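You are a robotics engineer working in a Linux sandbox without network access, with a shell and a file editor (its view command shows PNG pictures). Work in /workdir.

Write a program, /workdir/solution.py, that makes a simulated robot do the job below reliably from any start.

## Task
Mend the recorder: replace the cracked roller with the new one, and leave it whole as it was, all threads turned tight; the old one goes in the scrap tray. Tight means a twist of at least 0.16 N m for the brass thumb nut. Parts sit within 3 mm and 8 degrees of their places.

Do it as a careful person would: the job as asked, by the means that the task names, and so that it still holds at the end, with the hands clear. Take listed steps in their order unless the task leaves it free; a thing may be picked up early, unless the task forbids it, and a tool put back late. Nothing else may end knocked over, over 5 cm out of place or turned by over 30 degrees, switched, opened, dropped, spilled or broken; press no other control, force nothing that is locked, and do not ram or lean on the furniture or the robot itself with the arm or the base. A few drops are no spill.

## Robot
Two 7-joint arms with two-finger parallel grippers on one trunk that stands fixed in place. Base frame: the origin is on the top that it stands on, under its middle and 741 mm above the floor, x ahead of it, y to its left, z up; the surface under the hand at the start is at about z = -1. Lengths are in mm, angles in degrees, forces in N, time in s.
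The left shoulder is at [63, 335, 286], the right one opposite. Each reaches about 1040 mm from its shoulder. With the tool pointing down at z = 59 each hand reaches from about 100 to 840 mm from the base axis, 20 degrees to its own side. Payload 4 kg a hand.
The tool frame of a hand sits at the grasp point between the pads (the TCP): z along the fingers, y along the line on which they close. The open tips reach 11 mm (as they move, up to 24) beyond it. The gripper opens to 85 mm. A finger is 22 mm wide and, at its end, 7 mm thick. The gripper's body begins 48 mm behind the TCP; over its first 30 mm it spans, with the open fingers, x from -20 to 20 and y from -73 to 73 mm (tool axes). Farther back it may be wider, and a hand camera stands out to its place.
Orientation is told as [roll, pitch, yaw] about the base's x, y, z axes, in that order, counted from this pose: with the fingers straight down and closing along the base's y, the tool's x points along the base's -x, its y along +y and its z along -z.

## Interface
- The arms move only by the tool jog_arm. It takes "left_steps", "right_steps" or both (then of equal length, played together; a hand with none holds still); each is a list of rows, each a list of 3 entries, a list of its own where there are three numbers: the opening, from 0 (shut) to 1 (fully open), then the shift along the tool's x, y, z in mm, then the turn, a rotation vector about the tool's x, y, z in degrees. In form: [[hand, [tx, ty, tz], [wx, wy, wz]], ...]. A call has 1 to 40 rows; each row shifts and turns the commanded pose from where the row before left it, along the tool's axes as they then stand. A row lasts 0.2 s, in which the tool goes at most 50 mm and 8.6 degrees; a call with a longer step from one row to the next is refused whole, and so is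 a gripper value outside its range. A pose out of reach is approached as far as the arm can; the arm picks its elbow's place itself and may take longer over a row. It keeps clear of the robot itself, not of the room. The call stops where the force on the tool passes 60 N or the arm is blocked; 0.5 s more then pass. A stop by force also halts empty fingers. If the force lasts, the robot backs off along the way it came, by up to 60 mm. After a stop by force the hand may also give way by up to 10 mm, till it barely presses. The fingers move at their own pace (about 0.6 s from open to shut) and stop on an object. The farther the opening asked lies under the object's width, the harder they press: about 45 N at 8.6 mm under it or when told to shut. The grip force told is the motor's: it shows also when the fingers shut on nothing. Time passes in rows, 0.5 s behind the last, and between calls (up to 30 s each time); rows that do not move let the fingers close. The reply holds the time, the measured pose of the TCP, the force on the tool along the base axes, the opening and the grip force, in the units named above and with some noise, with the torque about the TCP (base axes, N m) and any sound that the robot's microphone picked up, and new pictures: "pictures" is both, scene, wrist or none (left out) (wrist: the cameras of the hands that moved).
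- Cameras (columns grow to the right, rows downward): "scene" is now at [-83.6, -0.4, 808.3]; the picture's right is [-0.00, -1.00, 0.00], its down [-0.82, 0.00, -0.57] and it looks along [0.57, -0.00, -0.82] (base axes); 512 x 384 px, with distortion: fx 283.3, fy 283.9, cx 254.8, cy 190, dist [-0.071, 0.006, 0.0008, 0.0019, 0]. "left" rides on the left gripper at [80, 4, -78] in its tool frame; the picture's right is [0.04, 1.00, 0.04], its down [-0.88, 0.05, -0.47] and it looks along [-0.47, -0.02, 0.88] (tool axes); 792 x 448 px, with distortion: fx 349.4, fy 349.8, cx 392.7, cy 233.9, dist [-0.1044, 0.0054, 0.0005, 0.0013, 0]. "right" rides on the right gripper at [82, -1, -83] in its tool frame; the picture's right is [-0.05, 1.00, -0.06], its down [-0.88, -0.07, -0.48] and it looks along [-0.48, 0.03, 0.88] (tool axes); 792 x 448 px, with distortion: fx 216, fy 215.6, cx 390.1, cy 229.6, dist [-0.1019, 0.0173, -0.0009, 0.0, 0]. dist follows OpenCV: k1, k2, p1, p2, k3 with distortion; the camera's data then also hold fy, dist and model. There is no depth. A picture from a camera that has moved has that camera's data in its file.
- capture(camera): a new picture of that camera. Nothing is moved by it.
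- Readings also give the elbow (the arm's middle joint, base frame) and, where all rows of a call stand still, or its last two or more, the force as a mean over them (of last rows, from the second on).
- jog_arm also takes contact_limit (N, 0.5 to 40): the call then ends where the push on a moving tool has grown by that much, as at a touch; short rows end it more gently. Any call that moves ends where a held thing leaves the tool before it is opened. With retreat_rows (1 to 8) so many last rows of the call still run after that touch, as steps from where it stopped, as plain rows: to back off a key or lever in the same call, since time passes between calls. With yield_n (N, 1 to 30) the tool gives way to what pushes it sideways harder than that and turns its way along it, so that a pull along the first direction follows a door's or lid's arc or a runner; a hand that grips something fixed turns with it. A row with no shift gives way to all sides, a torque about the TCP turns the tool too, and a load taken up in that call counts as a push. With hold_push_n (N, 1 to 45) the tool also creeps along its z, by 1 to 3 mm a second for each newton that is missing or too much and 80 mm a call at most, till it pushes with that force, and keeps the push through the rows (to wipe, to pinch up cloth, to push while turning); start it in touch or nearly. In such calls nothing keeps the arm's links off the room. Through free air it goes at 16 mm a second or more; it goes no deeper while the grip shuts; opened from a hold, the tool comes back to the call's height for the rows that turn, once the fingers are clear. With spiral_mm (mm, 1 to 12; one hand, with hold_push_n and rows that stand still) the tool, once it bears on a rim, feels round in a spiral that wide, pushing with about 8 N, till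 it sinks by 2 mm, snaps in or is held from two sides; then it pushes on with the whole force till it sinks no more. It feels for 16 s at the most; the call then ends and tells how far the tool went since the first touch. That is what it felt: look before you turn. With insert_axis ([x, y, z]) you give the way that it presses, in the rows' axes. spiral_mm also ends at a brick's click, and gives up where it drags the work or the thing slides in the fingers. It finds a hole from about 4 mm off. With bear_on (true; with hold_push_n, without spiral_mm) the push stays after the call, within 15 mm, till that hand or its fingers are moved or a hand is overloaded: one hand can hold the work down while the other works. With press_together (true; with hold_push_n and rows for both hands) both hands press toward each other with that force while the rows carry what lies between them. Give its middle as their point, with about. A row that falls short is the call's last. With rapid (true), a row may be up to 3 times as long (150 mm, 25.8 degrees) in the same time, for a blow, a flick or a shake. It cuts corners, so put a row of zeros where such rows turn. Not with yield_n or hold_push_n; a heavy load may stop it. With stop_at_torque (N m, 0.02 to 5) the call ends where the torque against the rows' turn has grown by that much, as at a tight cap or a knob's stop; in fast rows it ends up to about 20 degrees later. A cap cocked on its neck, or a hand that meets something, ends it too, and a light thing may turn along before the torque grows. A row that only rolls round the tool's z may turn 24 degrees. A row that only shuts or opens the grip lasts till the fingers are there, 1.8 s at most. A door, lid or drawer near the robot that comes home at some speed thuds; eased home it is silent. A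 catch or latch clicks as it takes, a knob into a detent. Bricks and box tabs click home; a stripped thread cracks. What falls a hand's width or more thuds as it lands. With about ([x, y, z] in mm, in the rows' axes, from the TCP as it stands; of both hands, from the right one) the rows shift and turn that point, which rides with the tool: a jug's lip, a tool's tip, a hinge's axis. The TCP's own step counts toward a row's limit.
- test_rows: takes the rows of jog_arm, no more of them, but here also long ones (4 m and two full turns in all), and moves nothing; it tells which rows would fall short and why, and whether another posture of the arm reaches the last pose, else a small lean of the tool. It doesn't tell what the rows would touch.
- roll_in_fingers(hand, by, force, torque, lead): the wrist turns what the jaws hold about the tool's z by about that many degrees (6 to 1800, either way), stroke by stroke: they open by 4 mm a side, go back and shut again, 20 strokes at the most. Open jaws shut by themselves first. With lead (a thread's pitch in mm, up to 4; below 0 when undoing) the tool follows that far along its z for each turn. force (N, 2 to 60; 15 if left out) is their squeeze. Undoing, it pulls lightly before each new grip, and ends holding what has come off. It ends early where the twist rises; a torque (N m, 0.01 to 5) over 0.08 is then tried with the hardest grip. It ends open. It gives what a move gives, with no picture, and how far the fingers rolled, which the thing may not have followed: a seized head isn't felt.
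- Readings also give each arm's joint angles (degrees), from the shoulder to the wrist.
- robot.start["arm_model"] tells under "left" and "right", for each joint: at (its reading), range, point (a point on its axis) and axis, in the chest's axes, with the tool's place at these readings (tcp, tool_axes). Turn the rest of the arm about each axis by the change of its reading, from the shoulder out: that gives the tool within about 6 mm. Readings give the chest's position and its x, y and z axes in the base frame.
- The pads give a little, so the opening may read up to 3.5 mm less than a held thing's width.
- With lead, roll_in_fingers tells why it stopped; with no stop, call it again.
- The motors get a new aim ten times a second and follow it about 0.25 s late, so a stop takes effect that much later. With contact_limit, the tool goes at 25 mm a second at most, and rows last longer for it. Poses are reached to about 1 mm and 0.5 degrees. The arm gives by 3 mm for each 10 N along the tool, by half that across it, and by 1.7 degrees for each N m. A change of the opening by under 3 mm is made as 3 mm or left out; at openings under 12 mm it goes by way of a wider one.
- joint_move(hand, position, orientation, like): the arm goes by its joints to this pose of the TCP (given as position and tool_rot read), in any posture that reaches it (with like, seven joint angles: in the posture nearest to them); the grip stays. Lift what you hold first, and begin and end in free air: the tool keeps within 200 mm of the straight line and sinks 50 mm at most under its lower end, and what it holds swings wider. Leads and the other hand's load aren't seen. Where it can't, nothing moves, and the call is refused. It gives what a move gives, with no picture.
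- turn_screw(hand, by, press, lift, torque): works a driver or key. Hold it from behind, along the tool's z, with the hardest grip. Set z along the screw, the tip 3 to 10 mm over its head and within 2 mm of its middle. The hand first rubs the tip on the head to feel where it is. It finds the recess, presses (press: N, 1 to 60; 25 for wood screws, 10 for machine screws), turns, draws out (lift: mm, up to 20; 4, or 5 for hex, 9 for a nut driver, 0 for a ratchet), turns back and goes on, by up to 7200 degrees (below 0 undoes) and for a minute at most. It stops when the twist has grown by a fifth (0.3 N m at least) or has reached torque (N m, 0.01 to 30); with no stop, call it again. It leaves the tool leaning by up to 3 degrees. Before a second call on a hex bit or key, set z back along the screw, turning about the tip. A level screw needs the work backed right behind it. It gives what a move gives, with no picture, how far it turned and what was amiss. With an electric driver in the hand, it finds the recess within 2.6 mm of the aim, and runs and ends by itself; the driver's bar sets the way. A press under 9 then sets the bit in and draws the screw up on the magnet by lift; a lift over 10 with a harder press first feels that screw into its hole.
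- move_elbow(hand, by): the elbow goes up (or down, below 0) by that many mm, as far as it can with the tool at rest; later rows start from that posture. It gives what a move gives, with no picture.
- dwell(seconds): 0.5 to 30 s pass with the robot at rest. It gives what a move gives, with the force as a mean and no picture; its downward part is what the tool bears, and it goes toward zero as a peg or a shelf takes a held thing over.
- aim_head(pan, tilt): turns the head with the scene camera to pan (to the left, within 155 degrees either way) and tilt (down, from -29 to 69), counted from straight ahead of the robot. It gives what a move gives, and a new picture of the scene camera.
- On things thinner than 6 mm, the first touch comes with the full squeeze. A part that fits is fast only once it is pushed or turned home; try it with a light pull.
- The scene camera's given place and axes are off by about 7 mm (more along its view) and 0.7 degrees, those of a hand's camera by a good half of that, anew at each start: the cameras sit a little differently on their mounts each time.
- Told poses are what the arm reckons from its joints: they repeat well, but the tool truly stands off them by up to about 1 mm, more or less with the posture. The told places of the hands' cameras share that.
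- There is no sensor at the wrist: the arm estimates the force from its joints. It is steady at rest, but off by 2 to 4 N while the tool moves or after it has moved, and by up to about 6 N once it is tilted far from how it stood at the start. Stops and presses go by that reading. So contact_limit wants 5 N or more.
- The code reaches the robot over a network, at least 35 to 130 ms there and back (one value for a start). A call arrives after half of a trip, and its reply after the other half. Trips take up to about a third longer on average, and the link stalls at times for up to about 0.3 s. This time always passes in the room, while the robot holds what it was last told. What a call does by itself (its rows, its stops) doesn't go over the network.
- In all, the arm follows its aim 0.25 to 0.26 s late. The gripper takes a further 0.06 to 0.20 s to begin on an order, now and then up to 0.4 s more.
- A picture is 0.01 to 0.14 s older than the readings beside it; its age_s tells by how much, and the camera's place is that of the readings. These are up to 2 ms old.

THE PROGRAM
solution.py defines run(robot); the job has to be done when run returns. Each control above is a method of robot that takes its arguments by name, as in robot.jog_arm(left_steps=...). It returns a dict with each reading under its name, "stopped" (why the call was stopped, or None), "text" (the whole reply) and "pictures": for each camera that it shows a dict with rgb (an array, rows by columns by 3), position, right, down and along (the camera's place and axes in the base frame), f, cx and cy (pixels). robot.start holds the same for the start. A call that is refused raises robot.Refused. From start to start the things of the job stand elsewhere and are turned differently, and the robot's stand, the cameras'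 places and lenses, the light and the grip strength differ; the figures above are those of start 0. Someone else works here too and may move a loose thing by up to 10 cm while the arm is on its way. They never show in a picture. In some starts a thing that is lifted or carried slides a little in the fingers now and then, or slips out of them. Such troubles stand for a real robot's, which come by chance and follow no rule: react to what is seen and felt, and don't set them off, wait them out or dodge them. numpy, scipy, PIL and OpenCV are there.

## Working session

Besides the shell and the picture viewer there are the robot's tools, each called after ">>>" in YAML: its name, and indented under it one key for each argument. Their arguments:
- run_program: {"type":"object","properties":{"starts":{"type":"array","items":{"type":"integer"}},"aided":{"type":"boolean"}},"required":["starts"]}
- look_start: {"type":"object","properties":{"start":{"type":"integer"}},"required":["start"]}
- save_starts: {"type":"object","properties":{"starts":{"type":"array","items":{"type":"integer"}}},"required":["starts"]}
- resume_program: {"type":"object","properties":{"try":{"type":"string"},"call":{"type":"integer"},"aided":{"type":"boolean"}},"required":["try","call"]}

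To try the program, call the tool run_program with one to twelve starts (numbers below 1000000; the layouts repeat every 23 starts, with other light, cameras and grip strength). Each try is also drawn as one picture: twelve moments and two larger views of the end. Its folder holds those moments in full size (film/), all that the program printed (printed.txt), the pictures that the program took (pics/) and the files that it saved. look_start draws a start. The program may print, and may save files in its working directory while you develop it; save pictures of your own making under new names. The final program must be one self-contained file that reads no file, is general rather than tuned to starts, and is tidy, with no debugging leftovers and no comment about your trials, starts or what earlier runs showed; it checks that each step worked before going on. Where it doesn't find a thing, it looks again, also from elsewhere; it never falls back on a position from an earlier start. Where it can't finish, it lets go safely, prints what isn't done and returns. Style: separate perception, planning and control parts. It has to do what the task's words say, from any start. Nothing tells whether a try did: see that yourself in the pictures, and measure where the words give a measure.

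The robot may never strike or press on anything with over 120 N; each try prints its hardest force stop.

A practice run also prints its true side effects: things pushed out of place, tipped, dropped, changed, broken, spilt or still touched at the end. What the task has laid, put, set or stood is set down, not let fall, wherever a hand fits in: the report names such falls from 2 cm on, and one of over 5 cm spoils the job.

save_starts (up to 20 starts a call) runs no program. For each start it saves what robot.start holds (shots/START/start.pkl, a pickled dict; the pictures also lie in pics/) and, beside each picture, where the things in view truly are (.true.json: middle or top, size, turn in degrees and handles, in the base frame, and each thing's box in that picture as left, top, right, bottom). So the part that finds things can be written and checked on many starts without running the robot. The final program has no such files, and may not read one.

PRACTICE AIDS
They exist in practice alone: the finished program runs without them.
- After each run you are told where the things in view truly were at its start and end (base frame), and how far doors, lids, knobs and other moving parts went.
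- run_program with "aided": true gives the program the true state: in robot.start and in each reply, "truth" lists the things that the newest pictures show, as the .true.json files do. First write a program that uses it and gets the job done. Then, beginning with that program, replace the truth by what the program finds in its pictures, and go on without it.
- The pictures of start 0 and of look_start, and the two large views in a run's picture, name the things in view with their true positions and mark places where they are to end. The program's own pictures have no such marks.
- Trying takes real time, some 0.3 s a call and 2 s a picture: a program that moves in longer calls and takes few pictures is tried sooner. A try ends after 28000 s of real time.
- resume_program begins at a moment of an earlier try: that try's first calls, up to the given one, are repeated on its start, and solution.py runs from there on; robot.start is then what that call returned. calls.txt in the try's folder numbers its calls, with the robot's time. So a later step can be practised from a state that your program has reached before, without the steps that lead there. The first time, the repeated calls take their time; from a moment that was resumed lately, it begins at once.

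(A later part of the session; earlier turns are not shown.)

```bash
cd /workdir && awk '$1>=714 && $1<=730' runs/050_start162/trace.txt | sed 's/ q \[[^]]*\] ez [0-9]*//; s/screw_on>//; s/start_thread>//' | cut -c1-170; grep -l "not on its stud\|does not catch" runs/0[34]*/notes.txt runs/05*/notes.txt; grep -h "put on .* nut" runs/04[0-9]*/notes.txt runs/05*/notes.txt | wc -l
```

```text
714 1127.6 put_on>held>snap>look capture {'camera': 'left'}
715 1129.6 put_on>feel_to l [547.2, 119.6, 146.7] [-0.1, 0.2, -154.6] F [0.4, -0.6, 0.5] T -0.02 w 22.0 47.7 ['stopped in row 7 (left hand): TOUCH']
716 1131.0 put_on>feel_to l [547.2, 119.6, 146.7] [-0.1, 0.2, -154.6] F [0.4, -0.9, 0.5] T -0.01 w 22.0 48.1 ['stopped in row 4 (left hand): TOUCH']
717 1132.2 turn_nut>grip l [547.0, 120.8, 146.6] [-0.1, 0.2, -154.6] F [-0.8, -0.2, 0.5] T 0.03 w 31.5 0.0 
718 1133.8 turn_nut>roll l [546.7, 120.5, 146.8] [0.2, 0.1, -63.9] F [0.1, -1.4, -0.7] T 0.14 w 31.5 0.1 
719 1134.8 turn_nut>settle>move l [548.4, 120.6, 145.3] [0.3, 0.1, -64.0] F [-0.5, -0.8, 0.3] T 0.05 w 31.5 0.1 
720 1135.7 turn_nut>settle>move l [547.1, 119.7, 144.9] [-0.1, 0.4, -64.1] F [-0.5, -1.3, -1.1] T -0.06 w 31.5 0.1 
721 1136.7 turn_nut>settle>move l [547.2, 119.6, 146.1] [-0.4, -0.1, -64.1] F [-0.8, -1.0, -1.7] T -0.02 w 31.5 0.1 
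722 1138.8 turn_nut>seize>grip l [547.3, 119.3, 146.1] [-0.1, -0.1, -64.0] F [-1.3, 1.2, -1.1] T 0.09 w 22.4 48.7 
723 1146.5 turn_nut>roll l [547.6, 118.4, 148.8] [-0.6, -0.1, 15.9] F [-1.6, -0.5, 6.1] T -0.02 w 22.4 49.3 
724 1148.9 turn_nut>grip l [547.9, 118.6, 147.8] [-0.5, 0.0, 16.0] F [0.1, -0.6, 0.6] T -0.06 w 31.8 0.1 
725 1153.7 turn_nut>roll l [547.3, 118.6, 143.7] [-0.2, -0.3, -63.7] F [-1.0, 1.6, -1.4] T -0.21 w 31.8 0.1 
726 1154.6 turn_nut>settle>move l [547.4, 120.0, 144.4] [0.0, 0.2, -63.8] F [-0.3, 1.5, -1.9] T -0.2 w 31.8 0.2 
727 1155.6 turn_nut>settle>move l [547.3, 120.0, 145.4] [0.0, 0.2, -63.8] F [-0.4, 1.5, -2.1] T -0.2 w 31.8 0.1 
728 1156.7 turn_nut>seize>grip l [551.7, 122.9, 147.6] [0.8, 0.0, -63.6] F [7.6, 2.6, -0.4] T -0.05 w 17.5 3.7 
729 1158.3 turn_nut>let_go>grip l [552.0, 123.1, 147.6] [1.0, 0.0, -63.6] F [-0.1, -0.1, -1.9] T -0.09 w 32.5 0.0 
730 1159.6 turn_nut>let_go l [547.4, 120.3, 170.0] [-0.1, 0.1, -63.6] F [-0.4, -0.1, -3.0] T -0.26 w 31.8 0.1 
runs/050_start162/notes.txt
135
```

>>> run_program:
  starts: [161,172,173,174,175,176,177,178,179,180,181,182]
  aided: true

```text
start 161: the program ran to its end; ended at 1581 s after 1000 calls; force stops 0; side effects: none; picture: runs/051_start161/film.png
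truly, at the start (base frame, mm): new roller middle [497.0, -197.0, 16.0], turned -45.0 degrees; head cover middle [579.0, -16.0, 100.0], turned 97.0 degrees; brass thumb nut middle [586.0, -69.0, 126.0], turned 97.0 degrees; brass thumb nut middle [573.0, 36.0, 126.0], turned 97.0 degrees; reel scrap top [482.0, -296.0, 14.0], turned 156.0 degrees; reel tape recorder middle [522.0, -24.0, 70.0], turned 97.0 degrees; recorder project board middle [535.0, 1.0, 11.0], turned 85.0 degrees; recorder leaflet middle [209.0, -10.0, 124.0], turned 92.0 degrees; scrap tray middle [482.0, -296.0, 21.0], turned 156.0 degrees; tour t-shirt middle [274.0, -465.0, 34.0], its own corners (two of the hem, then the upper outer ends) [[255.0, -403.0, 0.0], [298.0, -457.0, 0.0], [254.0, -569.0, 0.0], [233.0, -486.0, 0.0]], the middle of its top edge [251.0, -479.0, 75.0], 17% lying open
truly, at the end (base frame, mm): head cover middle [580.0, -18.0, 100.0], turned 96.0 degrees; brass thumb nut middle [587.0, -69.0, 126.0], turned -44.0 degrees; brass thumb nut middle [574.0, 35.0, 126.0], turned -25.0 degrees; cracked roller middle [485.0, -301.0, 20.0], turned 109.0 degrees; reel scrap top [483.0, -296.0, 14.0], turned 156.0 degrees; orange patch plug middle [426.0, 451.0, 6.0], turned -14.0 degrees; red patch plug middle [465.0, 448.0, 6.0], turned -176.0 degrees; orange patch plug middle [391.0, 454.0, 6.0], turned -172.0 degrees; tour t-shirt middle [274.0, -465.0, 34.0], its own corners (two of the hem, then the upper outer ends) [[255.0, -403.0, 0.0], [298.0, -457.0, 0.0], [254.0, -569.0, 0.0], [233.0, -486.0, 0.0]], the middle of its top edge [251.0, -479.0, 75.0], 17% lying open; red patch plug middle [501.0, 445.0, 6.0], turned -37.0 degrees; orange patch lead middle [418.0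, 563.0, 2.0]; red patch lead middle [493.0, 556.0, 2.0]; scrap tray middle [483.0, -296.0, 21.0], turned 156.0 degrees
The new roller is in, the recorder is whole again and the cracked roller is in the scrap tray.

start 172: the program ran to its end; ended at 1490 s after 893 calls; force stops 0; side effects: none; picture: runs/051_start172/film.png
truly, at the start (base frame, mm): new roller middle [562.0, -203.0, 14.0], turned -9.0 degrees; head cover middle [566.0, -30.0, 101.0], turned 86.0 degrees; brass thumb nut middle [562.0, -84.0, 128.0], turned 86.0 degrees; brass thumb nut middle [569.0, 25.0, 128.0], turned 86.0 degrees; reel scrap top [435.0, -296.0, 12.0], turned -164.0 degrees; reel tape recorder middle [505.0, -26.0, 70.0], turned 86.0 degrees; recorder project board middle [514.0, -21.0, 9.0], turned 86.0 degrees; recorder leaflet middle [198.0, 8.0, 122.0], turned 97.0 degrees; scrap tray middle [435.0, -296.0, 18.0], turned -164.0 degrees
truly, at the end (base frame, mm): head cover middle [566.0, -30.0, 101.0], turned 86.0 degrees; brass thumb nut middle [562.0, -84.0, 128.0], turned 4.0 degrees; brass thumb nut middle [570.0, 25.0, 128.0], turned 75.0 degrees; cracked roller middle [437.0, -292.0, 17.0], turned 6.0 degrees; reel scrap top [435.0, -293.0, 12.0], turned -164.0 degrees; red patch plug middle [435.0, 424.0, 3.0], turned -176.0 degrees; orange patch plug middle [396.0, 427.0, 3.0], turned -12.0 degrees; red patch plug middle [471.0, 422.0, 3.0], turned -32.0 degrees; orange patch plug middle [361.0, 429.0, 3.0], turned -173.0 degrees; tour t-shirt middle [264.0, -492.0, 31.0], its own corners (two of the hem, then the upper outer ends) [[244.0, -430.0, -2.0], [287.0, -484.0, -2.0], [246.0, -596.0, -2.0], [224.0, -513.0, -3.0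]], the middle of its top edge [241.0, -506.0, 73.0], 17% lying open; red patch lead middle [461.0, 534.0, -1.0]; orange patch lead middle [385.0, 539.0, -1.0]; scrap tray middle [435.0, -293.0, 18.0], turned -164.0 degrees
The new roller is in, the recorder is whole again and the cracked roller is in the scrap tray.

start 173: the program ran to its end; ended at 1697 s after 1113 calls; force stops 0; side effects: none; picture: runs/051_start173/film.png
truly, at the start (base frame, mm): new roller middle [527.0, -248.0, 10.0], turned -169.0 degrees; head cover middle [572.0, -1.0, 98.0], turned 83.0 degrees; brass thumb nut middle [565.0, -56.0, 126.0], turned 83.0 degrees; brass thumb nut middle [578.0, 54.0, 126.0], turned 83.0 degrees; reel scrap top [439.0, -213.0, 8.0], turned -105.0 degrees; recorder leaflet middle [241.0, 23.0, 120.0], turned 94.0 degrees; reel tape recorder middle [511.0, 6.0, 66.0], turned 83.0 degrees; scrap tray middle [439.0, -213.0, 15.0], turned -105.0 degrees; recorder project board middle [544.0, 19.0, 5.0], turned 89.0 degrees; tour t-shirt middle [316.0, -463.0, 27.0], its own corners (two of the hem, then the upper outer ends) [[293.0, -403.0, -7.0], [339.0, -454.0, -7.0], [303.0, -568.0, -7.0], [276.0, -487.0, -7.0]], the middle of its top edge [294.0, -478.0, 69.0], 17% lying open
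truly, at the end (base frame, mm): head cover middle [572.0, -2.0, 98.0], turned 83.0 degrees; brass thumb nut middle [565.0, -56.0, 126.0], turned -4.0 degrees; brass thumb nut middle [578.0, 53.0, 126.0], turned 93.0 degrees; cracked roller middle [440.0, -212.0, 14.0], turned 19.0 degrees; reel scrap top [440.0, -214.0, 8.0], turned -105.0 degrees; tour t-shirt middle [316.0, -463.0, 27.0], its own corners (two of the hem, then the upper outer ends) [[293.0, -403.0, -7.0], [339.0, -454.0, -7.0], [303.0, -568.0, -7.0], [276.0, -487.0, -7.0]], the middle of its top edge [294.0, -478.0, 69.0], 17% lying open; red patch plug middle [445.0, 460.0, -1.0], turned -173.0 degrees; orange patch plug middle [406.0, 461.0, -1.0], turned -9.0 degrees; red patch plug middle [481.0, 459.0, -1.0], turned -32.0 degrees; orange patch plug middle [370.0, 462.0, -1.0], turned -169.0 degrees; red patch lead middle [465.0, 570.0, -5.0]; orange patch lead middle [390.0, 572.0, -5.0]; scrap tray middle [440.0, -214.0, 15.0], turned -105.0 degrees
The new roller is in, the recorder is whole again and the cracked roller is in the scrap tray.

start 174: the program ran to its end; ended at 1396 s after 923 calls; force stops 0; side effects: none; picture: runs/051_start174/film.png
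truly, at the start (base frame, mm): new roller middle [627.0, -152.0, 14.0], turned -44.0 degrees; head cover middle [552.0, 78.0, 97.0], turned 94.0 degrees; brass thumb nut middle [556.0, 26.0, 123.0], turned 94.0 degrees; brass thumb nut middle [548.0, 130.0, 123.0], turned 94.0 degrees; reel scrap top [606.0, -256.0, 12.0], turned 158.0 degrees; scrap tray middle [606.0, -256.0, 19.0], turned 158.0 degrees; tour t-shirt middle [345.0, -446.0, 32.0], its own corners (two of the hem, then the upper outer ends) [[315.0, -388.0, -1.0], [367.0, -434.0, -1.0], [344.0, -552.0, -1.0], [309.0, -474.0, -2.0]], the middle of its top edge [325.0, -463.0, 74.0], 17% lying open; reel tape recorder middle [495.0, 73.0, 67.0], turned 94.0 degrees; recorder leaflet middle [200.0, -19.0, 121.0], turned 89.0 degrees; recorder project board middle [517.0, 59.0, 9.0], turned 95.0 degrees
truly, at the end (base frame, mm): head cover middle [553.0, 78.0, 97.0], turned 94.0 degrees; brass thumb nut middle [557.0, 26.0, 123.0], turned 174.0 degrees; brass thumb nut middle [549.0, 130.0, 123.0], turned -20.0 degrees; cracked roller middle [606.0, -255.0, 18.0], turned 100.0 degrees; reel scrap top [607.0, -255.0, 12.0], turned 158.0 degrees; tour t-shirt middle [345.0, -446.0, 32.0], its own corners (two of the hem, then the upper outer ends) [[315.0, -388.0, -1.0], [367.0, -434.0, -1.0], [344.0, -552.0, -1.0], [309.0, -474.0, -2.0]], the middle of its top edge [325.0, -463.0, 74.0], 17% lying open; red patch plug middle [398.0, 472.0, 4.0], turned -149.0 degrees; red patch plug middle [408.0, 522.0, 4.0], turned -125.0 degrees; orange patch plug middle [327.0, 485.0, 4.0], turned 5.0 degrees; orange patch plug middle [292.0, 481.0, 4.0], turned -160.0 degrees; red patch lead middle [307.0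, 547.0, 5.0]; orange patch lead middle [299.0, 591.0, 0.0]; scrap tray middle [607.0, -255.0, 19.0], turned 158.0 degrees
The new roller is in, the recorder is whole again and the cracked roller is in the scrap tray.

start 175: the program ran to its end; ended at 1678 s after 1048 calls; force stops 0; side effects: none; picture: runs/051_start175/film.png
truly, at the start (base frame, mm): new roller middle [527.0, -122.0, 19.0], turned -22.0 degrees; head cover middle [544.0, 76.0, 101.0], turned 109.0 degrees; brass thumb nut middle [561.0, 26.0, 127.0], turned 109.0 degrees; brass thumb nut middle [527.0, 126.0, 127.0], turned 109.0 degrees; reel scrap top [530.0, -237.0, 14.0], turned -32.0 degrees; scrap tray middle [530.0, -237.0, 20.0], turned -32.0 degrees; tour t-shirt middle [335.0, -437.0, 34.0], its own corners (two of the hem, then the upper outer ends) [[303.0, -380.0, 0.0], [356.0, -425.0, 0.0], [337.0, -543.0, 0.0], [299.0, -466.0, 0.0]], the middle of its top edge [315.0, -455.0, 76.0], 17% lying open; recorder leaflet middle [198.0, 64.0, 122.0], turned 92.0 degrees; reel tape recorder middle [489.0, 57.0, 70.0], turned 109.0 degrees; recorder project board middle [494.0, 72.0, 11.0], turned 97.0 degrees
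truly, at the end (base frame, mm): head cover middle [546.0, 75.0, 101.0], turned 108.0 degrees; brass thumb nut middle [562.0, 26.0, 127.0], turned -145.0 degrees; brass thumb nut middle [528.0, 126.0, 127.0], turned -162.0 degrees; cracked roller middle [533.0, -238.0, 20.0], turned 90.0 degrees; reel scrap top [530.0, -237.0, 14.0], turned -32.0 degrees; tour t-shirt middle [335.0, -437.0, 34.0], its own corners (two of the hem, then the upper outer ends) [[303.0, -380.0, 0.0], [356.0, -425.0, 0.0], [337.0, -543.0, 0.0], [299.0, -466.0, 0.0]], the middle of its top edge [315.0, -455.0, 76.0], 17% lying open; red patch plug middle [369.0, 501.0, 6.0], turned -28.0 degrees; red patch plug middle [334.0, 496.0, 6.0], turned -164.0 degrees; orange patch plug middle [295.0, 492.0, 6.0], turned -3.0 degrees; orange patch plug middle [259.0, 487.0, 6.0], turned -157.0 degrees; red patch lead middle [338.0, 607.0, 2.0]; scrap tray middle [530.0, -237.0, 20.0], turned -32.0 degrees; orange patch lead middle [263.0, 598.0, 2.0]
The new roller is in, the recorder is whole again and the cracked roller is in the scrap tray.

start 176: the program ran to its end; ended at 1467 s after 959 calls; force stops 0; side effects: none; picture: runs/051_start176/film.png
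truly, at the start (base frame, mm): new roller middle [634.0, -91.0, 17.0], turned -167.0 degrees; head cover middle [517.0, -5.0, 104.0], turned 87.0 degrees; brass thumb nut middle [514.0, -59.0, 130.0], turned 87.0 degrees; brass thumb nut middle [520.0, 48.0, 130.0], turned 87.0 degrees; reel scrap top [435.0, -219.0, 15.0], turned 174.0 degrees; scrap tray middle [435.0, -219.0, 22.0], turned 174.0 degrees; recorder leaflet middle [214.0, -32.0, 129.0], turned 93.0 degrees; reel tape recorder middle [457.0, -2.0, 72.0], turned 87.0 degrees; recorder project board middle [500.0, 0.0, 12.0], turned 88.0 degrees; tour t-shirt middle [263.0, -478.0, 34.0], its own corners (two of the hem, then the upper outer ends) [[241.0, -417.0, 1.0], [286.0, -470.0, 1.0], [248.0, -583.0, 1.0], [223.0, -501.0, 0.0]], the middle of its top edge [241.0, -493.0, 76.0], 17% lying open
truly, at the end (base frame, mm): head cover middle [517.0, -7.0, 104.0], turned 86.0 degrees; brass thumb nut middle [514.0, -61.0, 130.0], turned 135.0 degrees; brass thumb nut middle [520.0, 47.0, 130.0], turned -72.0 degrees; cracked roller middle [434.0, -222.0, 21.0], turned -11.0 degrees; reel scrap top [435.0, -221.0, 15.0], turned 174.0 degrees; red patch plug middle [416.0, 439.0, 6.0], turned 60.0 degrees; red patch plug middle [425.0, 487.0, 6.0], turned -53.0 degrees; orange patch plug middle [369.0, 446.0, 6.0], turned -10.0 degrees; tour t-shirt middle [263.0, -478.0, 34.0], its own corners (two of the hem, then the upper outer ends) [[241.0, -417.0, 1.0], [286.0, -470.0, 1.0], [248.0, -583.0, 1.0], [223.0, -501.0, 0.0]], the middle of its top edge [241.0, -493.0, 76.0], 17% lying open; orange patch plug middle [333.0, 447.0, 6.0], turned -167.0 degrees; red patch lead middle [438.0, 560.0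, 5.0]; orange patch lead middle [354.0, 555.0, 2.0]; scrap tray middle [435.0, -221.0, 22.0], turned 174.0 degrees
The new roller is in, the recorder is whole again and the cracked roller is in the scrap tray.

start 177: the program ran to its end; ended at 1564 s after 980 calls; force stops 0; side effects: none; picture: runs/051_start177/film.png
truly, at the start (base frame, mm): new roller middle [563.0, -330.0, 17.0], turned 103.0 degrees; head cover middle [539.0, -42.0, 104.0], turned 87.0 degrees; brass thumb nut middle [537.0, -98.0, 131.0], turned 87.0 degrees; brass thumb nut middle [542.0, 13.0, 131.0], turned 87.0 degrees; reel scrap top [443.0, -301.0, 12.0], turned 41.0 degrees; reel tape recorder middle [478.0, -39.0, 71.0], turned 87.0 degrees; recorder project board middle [514.0, -53.0, 9.0], turned 93.0 degrees; scrap tray middle [443.0, -301.0, 19.0], turned 41.0 degrees; recorder leaflet middle [182.0, 35.0, 122.0], turned 90.0 degrees
truly, at the end (base frame, mm): head cover middle [540.0, -43.0, 104.0], turned 87.0 degrees; brass thumb nut middle [537.0, -98.0, 131.0], turned 49.0 degrees; brass thumb nut middle [543.0, 13.0, 131.0], turned -153.0 degrees; cracked roller middle [443.0, -300.0, 18.0], turned 34.0 degrees; reel scrap top [443.0, -301.0, 12.0], turned 41.0 degrees; tour t-shirt middle [318.0, -548.0, 31.0], its own corners (two of the hem, then the upper outer ends) [[291.0, -490.0, -2.0], [341.0, -538.0, -2.0], [312.0, -655.0, -2.0], [281.0, -575.0, -3.0]], the middle of its top edge [297.0, -565.0, 73.0], 17% lying open; red patch plug middle [418.0, 391.0, 8.0], turned -3.0 degrees; red patch lead middle [436.0, 469.0, 0.0]; red patch plug middle [412.0, 360.0, 3.0], turned 154.0 degrees; scrap tray middle [443.0, -301.0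, 19.0], turned 41.0 degrees; orange patch lead middle [326.0, 459.0, -1.0]; orange patch plug middle [352.0, 353.0, 3.0], turned -148.0 degrees; orange patch plug middle [298.0, 348.0, 3.0], turned -169.0 degrees
The new roller is in, the recorder is whole again and the cracked roller is in the scrap tray.

start 178: the program ran to its end; ended at 1733 s after 1111 calls; force stops 0; side effects: none; picture: runs/051_start178/film.png
truly, at the start (base frame, mm): new roller middle [604.0, -230.0, 11.0], turned -13.0 degrees; head cover middle [571.0, -54.0, 96.0], turned 90.0 degrees; brass thumb nut middle [572.0, -107.0, 122.0], turned 90.0 degrees; brass thumb nut middle [571.0, -1.0, 122.0], turned 90.0 degrees; reel scrap top [413.0, -266.0, 9.0], turned -94.0 degrees; reel tape recorder middle [512.0, -54.0, 65.0], turned 90.0 degrees; recorder project board middle [521.0, -41.0, 6.0], turned 86.0 degrees; recorder leaflet middle [188.0, -36.0, 125.0], turned 88.0 degrees; scrap tray middle [413.0, -266.0, 16.0], turned -94.0 degrees
truly, at the end (base frame, mm): head cover middle [571.0, -55.0, 96.0], turned 90.0 degrees; brass thumb nut middle [571.0, -108.0, 122.0], turned -71.0 degrees; brass thumb nut middle [571.0, -2.0, 122.0], turned 51.0 degrees; cracked roller middle [414.0, -267.0, 15.0], turned 10.0 degrees; reel scrap top [413.0, -267.0, 9.0], turned -94.0 degrees; orange patch plug middle [409.0, 410.0, 0.0], turned -14.0 degrees; red patch plug middle [448.0, 407.0, 0.0], turned -172.0 degrees; orange patch plug middle [373.0, 413.0, 0.0], turned -166.0 degrees; red patch plug middle [483.0, 405.0, 0.0], turned -48.0 degrees; orange patch lead middle [399.0, 520.0, -4.0]; red patch lead middle [474.0, 514.0, -4.0]; tour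 t-shirt middle [265.0, -509.0, 29.0], its own corners (two of the hem, then the upper outer ends) [[245.0, -447.0, -5.0], [289.0, -501.0, -5.0], [246.0, -613.0, -5.0], [224.0, -530.0, -5.0]], the middle of its top edge [242.0, -523.0, 70.0], 17% lying open; scrap tray middle [413.0, -267.0, 16.0], turned -94.0 degrees
The new roller is in, the recorder is whole again and the cracked roller is in the scrap tray.

start 179: the program ran to its end; ended at 1373 s after 839 calls; force stops 0; side effects: none; picture: runs/051_start179/film.png
truly, at the start (base frame, mm): head cover middle [611.0, 156.0, 104.0], turned 86.0 degrees; brass thumb nut middle [607.0, 102.0, 130.0], turned 86.0 degrees; brass thumb nut middle [614.0, 210.0, 130.0], turned 86.0 degrees; reel scrap top [506.0, -146.0, 16.0], turned 22.0 degrees; recorder leaflet middle [270.0, 296.0, 128.0], turned 73.0 degrees; scrap tray middle [506.0, -146.0, 23.0], turned 22.0 degrees; tour t-shirt middle [285.0, -295.0, 34.0], its own corners (two of the hem, then the upper outer ends) [[268.0, -232.0, 0.0], [309.0, -288.0, 0.0], [262.0, -398.0, 0.0], [244.0, -314.0, 0.0]], the middle of its top edge [262.0, -308.0, 75.0], 17% lying open; reel tape recorder middle [550.0, 160.0, 72.0], turned 86.0 degrees
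truly, at the end (base frame, mm): head cover middle [612.0, 155.0, 104.0], turned 86.0 degrees; brass thumb nut middle [608.0, 101.0, 130.0], turned 135.0 degrees; brass thumb nut middle [615.0, 209.0, 130.0], turned 116.0 degrees; cracked roller middle [506.0, -147.0, 22.0], turned 11.0 degrees; reel scrap top [507.0, -147.0, 16.0], turned 22.0 degrees; recorder leaflet middle [270.0, 296.0, 128.0], turned 73.0 degrees; tour t-shirt middle [285.0, -295.0, 34.0], its own corners (two of the hem, then the upper outer ends) [[268.0, -232.0, 0.0], [309.0, -288.0, 0.0], [262.0, -398.0, 0.0], [244.0, -314.0, 0.0]], the middle of its top edge [262.0, -308.0, 75.0], 17% lying open; red patch plug middle [552.0, 554.0, 5.0], turned -173.0 degrees; orange patch plug middle [385.0, 622.0, 5.0], turned -157.0 degrees; orange patch plug middle [457.0, 670.0, 5.0], turned 27.0 degrees; red patch lead middle [508.0, 679.0, 1.0]
The new roller is in, the recorder is whole again and the cracked roller is in the scrap tray.

start 180: the program ran to its end; ended at 2354 s after 1404 calls; force stops 0; side effects: none; picture: runs/051_start180/film.png
truly, at the start (base frame, mm): new roller middle [627.0, -78.0, 14.0], turned 95.0 degrees; head cover middle [574.0, 143.0, 100.0], turned 78.0 degrees; brass thumb nut middle [563.0, 91.0, 127.0], turned 78.0 degrees; brass thumb nut middle [586.0, 196.0, 127.0], turned 78.0 degrees; reel scrap top [548.0, -159.0, 15.0], turned 160.0 degrees; recorder leaflet middle [199.0, 44.0, 126.0], turned 88.0 degrees; scrap tray middle [548.0, -160.0, 22.0], turned 160.0 degrees; tour t-shirt middle [288.0, -328.0, 32.0], its own corners (two of the hem, then the upper outer ends) [[267.0, -266.0, -1.0], [311.0, -320.0, -1.0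], [269.0, -432.0, -1.0], [247.0, -349.0, -2.0]], the middle of its top edge [265.0, -342.0, 74.0], 17% lying open; reel tape recorder middle [517.0, 156.0, 69.0], turned 78.0 degrees; recorder project board middle [540.0, 142.0, 10.0], turned 86.0 degrees
truly, at the end (base frame, mm): head cover middle [577.0, 143.0, 100.0], turned 78.0 degrees; brass thumb nut middle [565.0, 90.0, 127.0], turned -64.0 degrees; brass thumb nut middle [588.0, 195.0, 127.0], turned -11.0 degrees; cracked roller middle [550.0, -165.0, 21.0], turned 107.0 degrees; reel scrap top [549.0, -161.0, 15.0], turned 160.0 degrees; tour t-shirt middle [288.0, -328.0, 32.0], its own corners (two of the hem, then the upper outer ends) [[267.0, -266.0, -1.0], [311.0, -320.0, -1.0], [269.0, -432.0, -1.0], [247.0, -349.0, -2.0]], the middle of its top edge [265.0, -342.0, 74.0], 17% lying open; orange patch plug middle [424.0, 590.0, 4.0], turned -12.0 degrees; orange patch plug middle [389.0, 593.0, 4.0], turned -172.0 degrees; red patch plug middle [466.0, 604.0, 4.0], turned -145.0 degrees; red patch plug middle [543.0, 600.0, 4.0], turned -3.0 degrees
The new roller is in, the recorder is whole again and the cracked roller is in the scrap tray.

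start 181: the program ran to its end; ended at 2040 s after 1260 calls; force stops 0; side effects: none; picture: runs/051_start181/film.png
truly, at the start (base frame, mm): new roller middle [584.0, -253.0, 9.0], turned 8.0 degrees; head cover middle [537.0, -73.0, 97.0], turned 79.0 degrees; brass thumb nut middle [527.0, -126.0, 123.0], turned 79.0 degrees; brass thumb nut middle [547.0, -20.0, 123.0], turned 79.0 degrees; reel scrap top [412.0, -325.0, 7.0], turned -138.0 degrees; scrap tray middle [412.0, -325.0, 14.0], turned -138.0 degrees; reel tape recorder middle [478.0, -62.0, 65.0], turned 79.0 degrees; recorder leaflet middle [211.0, 42.0, 115.0], turned 81.0 degrees; recorder project board middle [509.0, -66.0, 5.0], turned 85.0 degrees; tour t-shirt middle [249.0, -532.0, 27.0], its own corners (two of the hem, then the upper outer ends) [[230.0, -470.0, -7.0], [273.0, -524.0, -7.0], [229.0, -636.0, -7.0], [208.0, -552.0, -7.0]], the middle of its top edge [226.0, -545.0, 69.0], 17% lying open
truly, at the end (base frame, mm): head cover middle [539.0, -72.0, 96.0], turned 79.0 degrees; brass thumb nut middle [529.0, -125.0, 123.0], turned -127.0 degrees; brass thumb nut middle [548.0, -19.0, 123.0], turned -27.0 degrees; cracked roller middle [408.0, -320.0, 13.0], turned 31.0 degrees; reel scrap top [410.0, -323.0, 7.0], turned -138.0 degrees; red patch plug middle [455.0, 420.0, -1.0], turned -148.0 degrees; red patch plug middle [499.0, 439.0, -1.0], turned -139.0 degrees; red patch lead middle [413.0, 518.0, -4.0]; orange patch plug middle [382.0, 373.0, -1.0], turned -14.0 degrees; orange patch lead middle [383.0, 489.0, -5.0]; orange patch plug middle [364.0, 388.0, -1.0], turned -6.0 degrees; scrap tray middle [410.0, -323.0, 14.0], turned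 -138.0 degrees; tour t-shirt middle [249.0, -532.0, 27.0], its own corners (two of the hem, then the upper outer ends) [[230.0, -470.0, -7.0], [273.0, -524.0, -7.0], [229.0, -636.0, -7.0], [208.0, -552.0, -7.0]], the middle of its top edge [226.0, -545.0, 69.0], 17% lying open
The new roller is in, the recorder is whole again and the cracked roller is in the scrap tray.

start 182: the program ran to its end; ended at 1416 s after 866 calls; force stops 0; side effects: none; picture: runs/051_start182/film.png
truly, at the start (base frame, mm): new roller middle [623.0, -225.0, 9.0], turned -40.0 degrees; head cover middle [534.0, -48.0, 98.0], turned 95.0 degrees; brass thumb nut middle [538.0, -102.0, 125.0], turned 95.0 degrees; brass thumb nut middle [529.0, 7.0, 125.0], turned 95.0 degrees; reel scrap top [433.0, -315.0, 8.0], turned 95.0 degrees; reel tape recorder middle [473.0, -53.0, 66.0], turned 95.0 degrees; recorder leaflet middle [207.0, 60.0, 119.0], turned 92.0 degrees; recorder project board middle [507.0, -31.0, 5.0], turned 88.0 degrees; scrap tray middle [433.0, -315.0, 14.0], turned 95.0 degrees
truly, at the end (base frame, mm): head cover middle [533.0, -49.0, 98.0], turned 94.0 degrees; brass thumb nut middle [538.0, -103.0, 125.0], turned -34.0 degrees; brass thumb nut middle [530.0, 6.0, 125.0], turned 67.0 degrees; cracked roller middle [433.0, -314.0, 13.0], turned 62.0 degrees; reel scrap top [433.0, -316.0, 8.0], turned 95.0 degrees; red patch plug middle [420.0, 461.0, -1.0], turned -24.0 degrees; red patch plug middle [431.0, 375.0, -1.0], turned -61.0 degrees; tour t-shirt middle [270.0, -509.0, 27.0], its own corners (two of the hem, then the upper outer ends) [[248.0, -448.0, -7.0], [293.0, -500.0, -7.0], [255.0, -614.0, -7.0], [230.0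, -532.0, -7.0]], the middle of its top edge [248.0, -524.0, 68.0], 17% lying open; scrap tray middle [433.0, -316.0, 14.0], turned 95.0 degrees; orange patch plug middle [368.0, 362.0, -1.0], turned -15.0 degrees; red patch lead middle [509.0, 478.0, -5.0]; orange patch lead middle [347.0, 479.0, -5.0]; orange patch plug middle [314.0, 379.0, -1.0], turned 7.0 degrees
The new roller is in, the recorder is whole again and the cracked roller is in the scrap tray.
```

```bash
cd /workdir && python dev/audit.py 'runs/051_*' 2>&1 | tail -60; grep " tray " runs/051_*/notes.txt | head -40
```

```text
051_start161 ['5:0.325', '10:0.322'] new 0.6/0 cap 0.4/0 spa 0.3/0 | pop snap | 241 pull_off cap: o way there; nothing moved
051_start172 ['5:0.465', '4:0.495'] new 1.2/0 cap 0.7/0 spa 1.4/0 | pop snap | 369 fit new roller: ers did not get hold of it
051_start173 ['10:0.563', '7:0.36'] new 0.9/0 cap 1.3/0 spa 0.6/0 | pop snap | 489 fit cover: slipped out of the fingers; 531 fit cover: it is not where it was
051_start174 ['7:0.466', '5:0.404'] new 1.5/0 cap 1.5/0 spa 1.6/0 | pop snap | 
051_start175 ['7:0.42', '7:0.348'] new 0.6/0 cap 0.6/0 spa 1.4/0 | pop snap | 302 take_off spacer: slipped out of the fingers; 321 take_off spacer: e fingers cannot get at it
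051_start176 ['7:0.418', '5:0.336'] new 0.9/0 cap 0.9/0 spa 0.4/0 | pop snap | 
051_start177 ['5:0.323', '7:0.449'] new 1.3/0 cap 1.2/0 spa 1.5/0 | pop snap | 
051_start178 ['12:0.377', '10:0.36'] new 1.0/0 cap 0.7/0 spa 0.7/0 | pop snap | 
051_start179 ['4:0.393', '4:0.54'] new 0.8/0 cap 0.9/0 spa 1.1/0 | pop snap | 
051_start180 ['7:0.449', '7:0.348'] new 1.5/0 cap 1.2/0 spa 0.6/0 | pop snap | 202 unscrew right nut: slipped out of the fingers; 236 unscrew right nut: ers did not get hold of it; 300 unscrew right nut: ers did not get hold of it; 365 unscrew right nut: ers did not get hold of it; 462 unscrew right nut: it is not where it was
051_start181 ['5:0.372', '4:0.361'] new 0.9/0 cap 1.0/0 spa 1.7/0 | pop snap | 448 press_on cap: slipped out of the fingers; 478 press_on cap: ers did not get hold of it; 519 press_on cap: ers did not get hold of it; 560 press_on cap: ers did not get hold of it; 601 press_on cap: it sticks; 643 press_on cap: ers did not get hold of it; 809 screw_on left nut: slipped out of the fingers
051_start182 ['5:0.382', '4:0.358'] new 1.0/0 cap 0.9/0 spa 1.2/0 | pop snap | 
runs/051_start161/notes.txt:62 86 tray 0.65 104
runs/051_start161/notes.txt:67 92 tray 0.47 6
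runs/051_start161/notes.txt:339 619 tray 0.46 0
runs/051_start161/notes.txt:363 652 tray 0.46 0
runs/051_start161/notes.txt:363 652 in tray cracked roller (array([-270., -128.,  -99.]), 0) ('true', array([1.47, 0.39, 0.24]), 0) 1
runs/051_start172/notes.txt:63 88 tray 0.92 86
runs/051_start172/notes.txt:68 94 tray 0.96 2
runs/051_start172/notes.txt:323 593 tray 0.97 0
runs/051_start172/notes.txt:345 626 tray 0.98 0
runs/051_start172/notes.txt:345 626 in tray cracked roller (array([-263., -105.,  -98.]), 0) ('true', array([ 1.36, -0.52,  4.09]), 0) 1
runs/051_start173/notes.txt:62 88 tray 0.9 74
runs/051_start173/notes.txt:67 94 tray 0.91 4
runs/051_start173/notes.txt:324 582 tray 0.92 2
runs/051_start173/notes.txt:353 627 tray 0.92 0
runs/051_start173/notes.txt:353 627 in tray cracked roller (array([-213.,  -99., -100.]), 0) ('true', array([ 1.7 ,  0.95, -0.08]), 0) 1
runs/051_start174/notes.txt:61 84 tray 0.91 120
runs/051_start174/notes.txt:66 90 tray 0.93 3
runs/051_start174/notes.txt:314 547 tray 0.94 0
runs/051_start174/notes.txt:337 582 tray 0.92 0
runs/051_start174/notes.txt:337 582 in tray cracked roller (array([-339.,   28., -100.]), 0) ('true', array([1.17, 0.64, 0.91]), 0) 1
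runs/051_start175/notes.txt:61 88 tray 0.97 100
runs/051_start175/notes.txt:66 94 tray 0.96 6
runs/051_start175/notes.txt:373 672 tray 0.96 3
runs/051_start175/notes.txt:395 706 tray 0.96 0
runs/051_start175/notes.txt:395 706 in tray cracked roller (array([-292., -109.,  -99.]), 0) ('true', array([0.28, 1.47, 1.16]), 0) 1
runs/051_start176/notes.txt:66 88 tray 0.94 42
runs/051_start176/notes.txt:71 93 tray 0.94 0
runs/051_start176/notes.txt:329 571 tray 0.95 0
runs/051_start176/notes.txt:357 616 tray 0.94 0
runs/051_start176/notes.txt:357 616 in tray cracked roller (array([-214.,  -66.,  -99.]), 0) ('true', array([ 0.16, -0.71,  1.56]), 0) 1
runs/051_start177/notes.txt:64 88 tray 0.9 54
runs/051_start177/notes.txt:69 94 tray 0.94 2
runs/051_start177/notes.txt:330 599 tray 0.94 0
runs/051_start177/notes.txt:355 634 tray 0.94 0
runs/051_start177/notes.txt:355 634 in tray cracked roller (array([-248.,  -78.,  -99.]), 0) ('true', array([0.6 , 0.33, 0.7 ]), 0) 1
runs/051_start178/notes.txt:60 89 tray 0.86 127
runs/051_start178/notes.txt:65 94 tray 0.94 4
runs/051_start178/notes.txt:305 591 tray 0.94 0
runs/051_start178/notes.txt:328 626 tray 0.94 2
runs/051_start178/notes.txt:328 626 in tray cracked roller (array([-209., -156.,  -98.]), 0) ('true', array([-0.19, -0.03,  1.51]), 0) 1
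```

```bash
cd /workdir && awk '$1>=195 && $1<=520' runs/051_start180/notes.txt | cut -c1-220 | head -70; echo ------; awk '$1>=440 && $1<=700' runs/051_start181/notes.txt | cut -c1-220 | head -70
```

```text
200 381 off after 9
202 384   ! unscrew>park>set_down>travel>move stopped in row 9 (left hand): the held thing left the tool
202 384 SETBACK Slip('it slipped out of the fingers') persist>unscrew>park>set_down>travel>move>jog>note
213 399 search right nut None ('true', array([ 55., -34., -26.]), 21) 1
213 399  lead right nut (array([ 55., -32., -28.]), 0) ('true', array([ 1.92, -0.49, -2.36]), 21) 2
218 409 close right nut (array([ 55., -32., -24.]), 180) ('true', array([ 1.42, -0.19,  1.32]), 21) 1
225 422 close right nut (array([ 56., -32., -26.]), 180) ('true', array([ 1.83,  0.06, -0.26]), 21) 1
234 435 pick failed True 32.0 [ 0.21  1.74 12.95]
236 438 SETBACK Setback('the fingers did not get hold of it') persist>unscrew>take_off>pick_up>take_hold
237 440   ! free_hands>withdraw>rise_to left hand out of reach, approached as far as the arm can: row 4 (row 4: joint 6 at its end (1 is at the shoulder); short by 9.0 mm and 0.0 d
246 451 search right nut None ('true', array([ 55., -34., -26.]), 22) 1
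246 451  lead right nut (array([ 55., -32., -28.]), 0) ('true', array([ 1.7 , -0.83, -2.81]), 22) 1
254 464 close right nut None ('true', array([ 55., -34., -26.]), 22) 15
254 464     1.47 [552.54 204.79  95.61] 90 [ 0.92  0.2   0.   -0.41 -0.24] [ 0.86  0.13  1.   -0.23  0.42]
261 486 close right nut None ('true', array([ 55., -34., -26.]), 22) 12
261 486     1.48 [552.3  205.24  93.78] 97 [ 0.86  0.15  1.    0.1  -0.27] [ 0.88  0.2   1.   -0.84 -0.21]
267 502 close right nut (array([ 55., -32., -24.]), 180) ('true', array([ 1.18, -1.06,  1.16]), 22) 1
274 510 close right nut None ('true', array([ 55., -34., -26.]), 22) 16
274 510     1.47 [552.46 204.98  95.87] 89 [ 0.87  0.2   0.   -0.41 -0.22] [ 0.88  0.13  1.   -0.13  0.42]
281 530 close right nut None ('true', array([ 55., -34., -26.]), 22) 14
281 530     1.74 [552.28 204.97  93.99] 98 [ 0.89  0.15  1.    0.22 -0.26] [ 0.84  0.23  1.   -0.79 -0.24]
288 548 close right nut (array([ 55., -32., -26.]), 180) ('true', array([ 1.85, -0.59, -0.79]), 22) 1
298 563 pick failed True 32.8 [-0.11  2.19 11.98]
300 565 SETBACK Setback('the fingers did not get hold of it') persist>unscrew>take_off>pick_up>take_hold
301 567   ! free_hands>withdraw>rise_to left hand out of reach, approached as far as the arm can: row 4 (row 4: joint 6 at its end (1 is at the shoulder); short by 7.0 mm and 0.0 d
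311 579 search right nut None ('true', array([ 55., -32., -28.]), 29) 1
311 579  lead right nut (array([ 54., -32., -28.]), 180) ('true', array([ 0.69, -0.29, -0.16]), 29) 4
319 594 close right nut None ('true', array([ 55., -32., -28.]), 29) 14
319 594     1.1 [552.9  204.36  93.95] 88 [ 0.42  0.19  0.   -0.06  0.28] [ 0.87  0.13  1.    0.   -0.39]
326 613 close right nut None ('true', array([ 55., -32., -28.]), 29) 14
326 613     1.5 [552.76 204.67  92.16] 97 [ 0.87  0.15  1.    0.1  -0.24] [ 0.71  0.17  0.   -0.28 -0.22]
332 630 close right nut (array([ 54., -32., -27.]), 180) ('true', array([-0.06, -0.55,  0.45]), 29) 1
339 638 close right nut None ('true', array([ 55., -32., -28.]), 29) 15
339 638     1.38 [552.71 204.68  93.3 ] 92 [ 0.7   0.19  0.   -0.   -0.22] [0.67 0.15 0.   0.12 0.36]
346 658 close right nut None ('true', array([ 55., -32., -28.]), 29) 13
346 658     1.49 [552.62 204.73  91.87] 96 [ 0.85  0.15  1.   -0.01 -0.24] [ 0.72  0.17  0.   -0.32 -0.22]
352 675 close right nut (array([ 54., -32., -27.]), 180) ('true', array([ 0.17, -0.34,  0.41]), 29) 1
363 694 pick failed True 32.0 [-0.04  3.54 11.19]
365 696 SETBACK Setback('the fingers did not get hold of it') persist>unscrew>take_off>pick_up>take_hold
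375 710 search right nut None ('true', array([ 55., -33., -30.]), 39) 1
380 726 search right nut None ('true', array([ 55., -33., -30.]), 39) 16
380 726  lead right nut (array([ 54., -32., -29.]), 180) ('true', array([ 0.74, -0.7 ,  0.46]), 39) 16
387 745 close right nut None ('true', array([ 55., -33., -30.]), 39) 10
387 745     0.85 [539.58 187.58  84.93] 107 [ 0.02  0.1   1.    0.04 -0.62] [0.01 0.11 0.   0.51 0.33]
393 760 close right nut None ('true', array([ 55., -33., -30.]), 39) 14
393 760     0.67 [533.23 206.26  88.46] 0 [ 0.05  0.08  1.   -0.37  0.99] [ 0.01  0.09  1.   -0.34  0.9 ]
400 776 close right nut None ('true', array([ 55., -33., -30.]), 39) 14
400 776     0.74 [538.25 188.81  84.77] 109 [0.01 0.11 0.   0.42 0.3 ] [ 0.04  0.13  1.   -0.08 -0.6 ]
406 794 search right nut None ('true', array([ 55., -33., -30.]), 39) 14
406 794  lead right nut (array([-73.,  27.,   4.]), 180) ('true', array([  32.49, -140.25,   34.29]), 39) 3
411 806 close right nut None ('true', array([ 55., -33., -30.]), 39) 5
411 806     0.56 [564.38  83.89 116.12] 82 [ 0.03  0.13  1.    0.13 -0.3 ] [ 0.    0.16  1.   -0.63  0.27]
416 814 close right nut None ('true', array([ 55., -33., -30.]), 39) 8
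416 814     0.37 [561.98  85.43 118.31] 50 [0.   0.19 1.   0.94 0.56] [0.   0.17 1.   0.81 0.23]
421 826 close right nut None ('true', array([ 55., -33., -30.]), 39) 4
421 826     0.4 [554.36  50.57 113.45] 87 [ 0.02  0.12  1.   -0.07  0.41] [0.04 0.33 1.   0.11 0.24]
426 843 search right nut None ('true', array([ 201.,  -54., -103.]), 0) 17
426 843  lead right nut (array([ 54., -32., -30.]), 46) ('true', array([ 0.81, -0.86, -0.15]), 39) 2
434 855 close right nut None ('true', array([ 55., -33., -30.]), 39) 8
434 855     0.63 [552.94 204.37  89.55] 96 [ 0.94  0.15  1.   -0.89 -0.24] [ 0.5   0.15  0.   -0.62 -0.21]
439 867 close right nut (array([ 54., -32., -26.]), 180) ('true', array([ 0.34, -0.56,  4.07]), 39) 3
446 878 close right nut None ('true', array([ 55., -33., -30.]), 39) 13
446 878     0.82 [552.86 204.35  89.64] 97 [ 0.95  0.15  1.   -0.37 -0.24] [ 0.45  0.15  0.   -0.54 -0.23]
453 895 close right nut None ('true', array([ 55., -33., -30.]), 39) 15
453 895     0.62 [554.34 203.83  86.39] 49 [0.   0.12 1.   0.79 0.64] [ 0.67  0.12  1.   -0.25  0.44]
462 919 close right nut None ('true', array([ 55., -33., -30.]), 39) 16
462 919     0.86 [538.65 199.19 107.53] 0 [0.03 0.13 1.   0.17 0.79] [0.07 0.21 0.   0.63 0.87]
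462 919 SETBACK Setback('it is not where it was') persist>unscrew>take_off>pick_up
473 950 search right nut None ('true', array([ 55., -33., -30.]), 39) 16
478 967 search right nut None ('true', array([ 55., -33., -30.]), 39) 16
------
445 800 picked cap r w 19.2 [-0.53 -0.   21.92] 0 (array([ 0.32,  0.57, -0.82]), 0)
448 806   ! press_on>put_on>travel>move stopped in row 12 (right hand): the held thing left the tool
448 806 SETBACK Slip('it slipped out of the fingers') persist>press_on>put_on>travel>move>jog>note
460 829 search cap None ('true', array([-56., -12., -34.]), 0) 1
460 829  lead cap (array([-55., -12., -35.]), 0) ('true', array([ 0.04,  0.46, -1.12]), 0) 1
465 838 close cap (array([-55., -12., -35.]), 0) ('true', array([ 0.56,  0.71, -0.82]), 0) 1
470 843 close cap (array([-55., -12., -35.]), 0) ('true', array([ 0.38,  0.5 , -1.  ]), 0) 1
476 853 pick failed True 29.2 [0.37 0.04 9.73]
478 855 SETBACK Setback('the fingers did not get hold of it') persist>press_on>put_on>fetch>pick_up>take_hold
490 876 search cap None ('true', array([-55., -12., -34.]), 0) 1
490 876  lead cap (array([-55., -12., -34.]), 0) ('true', array([0.4 , 0.42, 0.38]), 0) 1
498 890 close cap (array([-54., -12., -34.]), 0) ('true', array([ 0.86,  1.39, -0.07]), 0) 1
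507 900 close cap (array([-54., -11., -34.]), 0) ('true', array([ 1.09,  1.21, -0.26]), 0) 1
517 915 pick failed False 24.0 [ 0.   -0.2  -0.11]
519 918 SETBACK Setback('the fingers did not get hold of it') persist>press_on>put_on>fetch>pick_up>take_hold
531 940 search cap None ('true', array([-56., -12., -34.]), 0) 1
531 940  lead cap (array([-55., -12., -34.]), 0) ('true', array([ 0.36,  0.46, -0.18]), 0) 1
539 954 close cap (array([-54., -12., -34.]), 0) ('true', array([0.84, 1.15, 0.28]), 0) 1
548 964 close cap (array([-54., -11., -34.]), 0) ('true', array([ 0.97,  1.15, -0.11]), 0) 1
558 979 pick failed False 24.0 [-0.18 -0.15  0.13]
560 982 SETBACK Setback('the fingers did not get hold of it') persist>press_on>put_on>fetch>pick_up>take_hold
572 1003 search cap None ('true', array([-56., -12., -34.]), 0) 1
572 1003  lead cap (array([-55., -12., -35.]), 0) ('true', array([ 0.48,  0.61, -1.22]), 0) 1
579 1015 close cap (array([-55., -11., -34.]), 0) ('true', array([0.94, 0.38, 0.15]), 0) 1
588 1025 close cap (array([-55., -11., -35.]), 0) ('true', array([ 0.91,  0.46, -0.4 ]), 0) 1
599 1044 picked cap r w 19.5 [-6.56  0.   23.22] -12 (array([-4.31,  0.81, -2.37]), 1)
601 1047 SETBACK Setback('it sticks') persist>press_on>put_on>fetch>pick_up
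617 1076 search cap None ('true', array([-51., -12., -34.]), 0) 1
617 1076  lead cap (array([-50., -12., -34.]), 0) ('true', array([-0.28,  0.66,  0.03]), 0) 1
625 1090 close cap (array([-50., -12., -34.]), 0) ('true', array([0.13, 1.14, 0.13]), 0) 1
634 1100 close cap (array([-50., -11., -34.]), 0) ('true', array([0.4 , 1.02, 0.39]), 0) 1
641 1115 pick failed False 23.2 [2.07 0.26 0.23]
643 1118 SETBACK Setback('the fingers did not get hold of it') persist>press_on>put_on>fetch>pick_up>take_hold
655 1138 search cap None ('true', array([-51., -12., -34.]), 0) 1
655 1138  lead cap (array([-51., -12., -34.]), 0) ('true', array([0.31, 0.45, 0.4 ]), 0) 1
660 1147 close cap (array([-50., -12., -32.]), 0) ('true', array([0.87, 0.92, 1.87]), 0) 1
665 1153 close cap (array([-50., -12., -34.]), 0) ('true', array([0.54, 0.88, 0.04]), 0) 1
677 1168 picked cap r w 19.2 [ 8.44 -0.   22.17] 12 (array([ 1.88,  0.16, -0.37]), 1)
685 1182 set down cap [-182.1   -40.56] [  0.   0. 237.] True [ 0.8   0.2  -0.19]
694 1192 close cap (array([-178.,  -38., -104.]), 0) ('true', array([-0.11,  0.34, -0.47]), 0) 1
```

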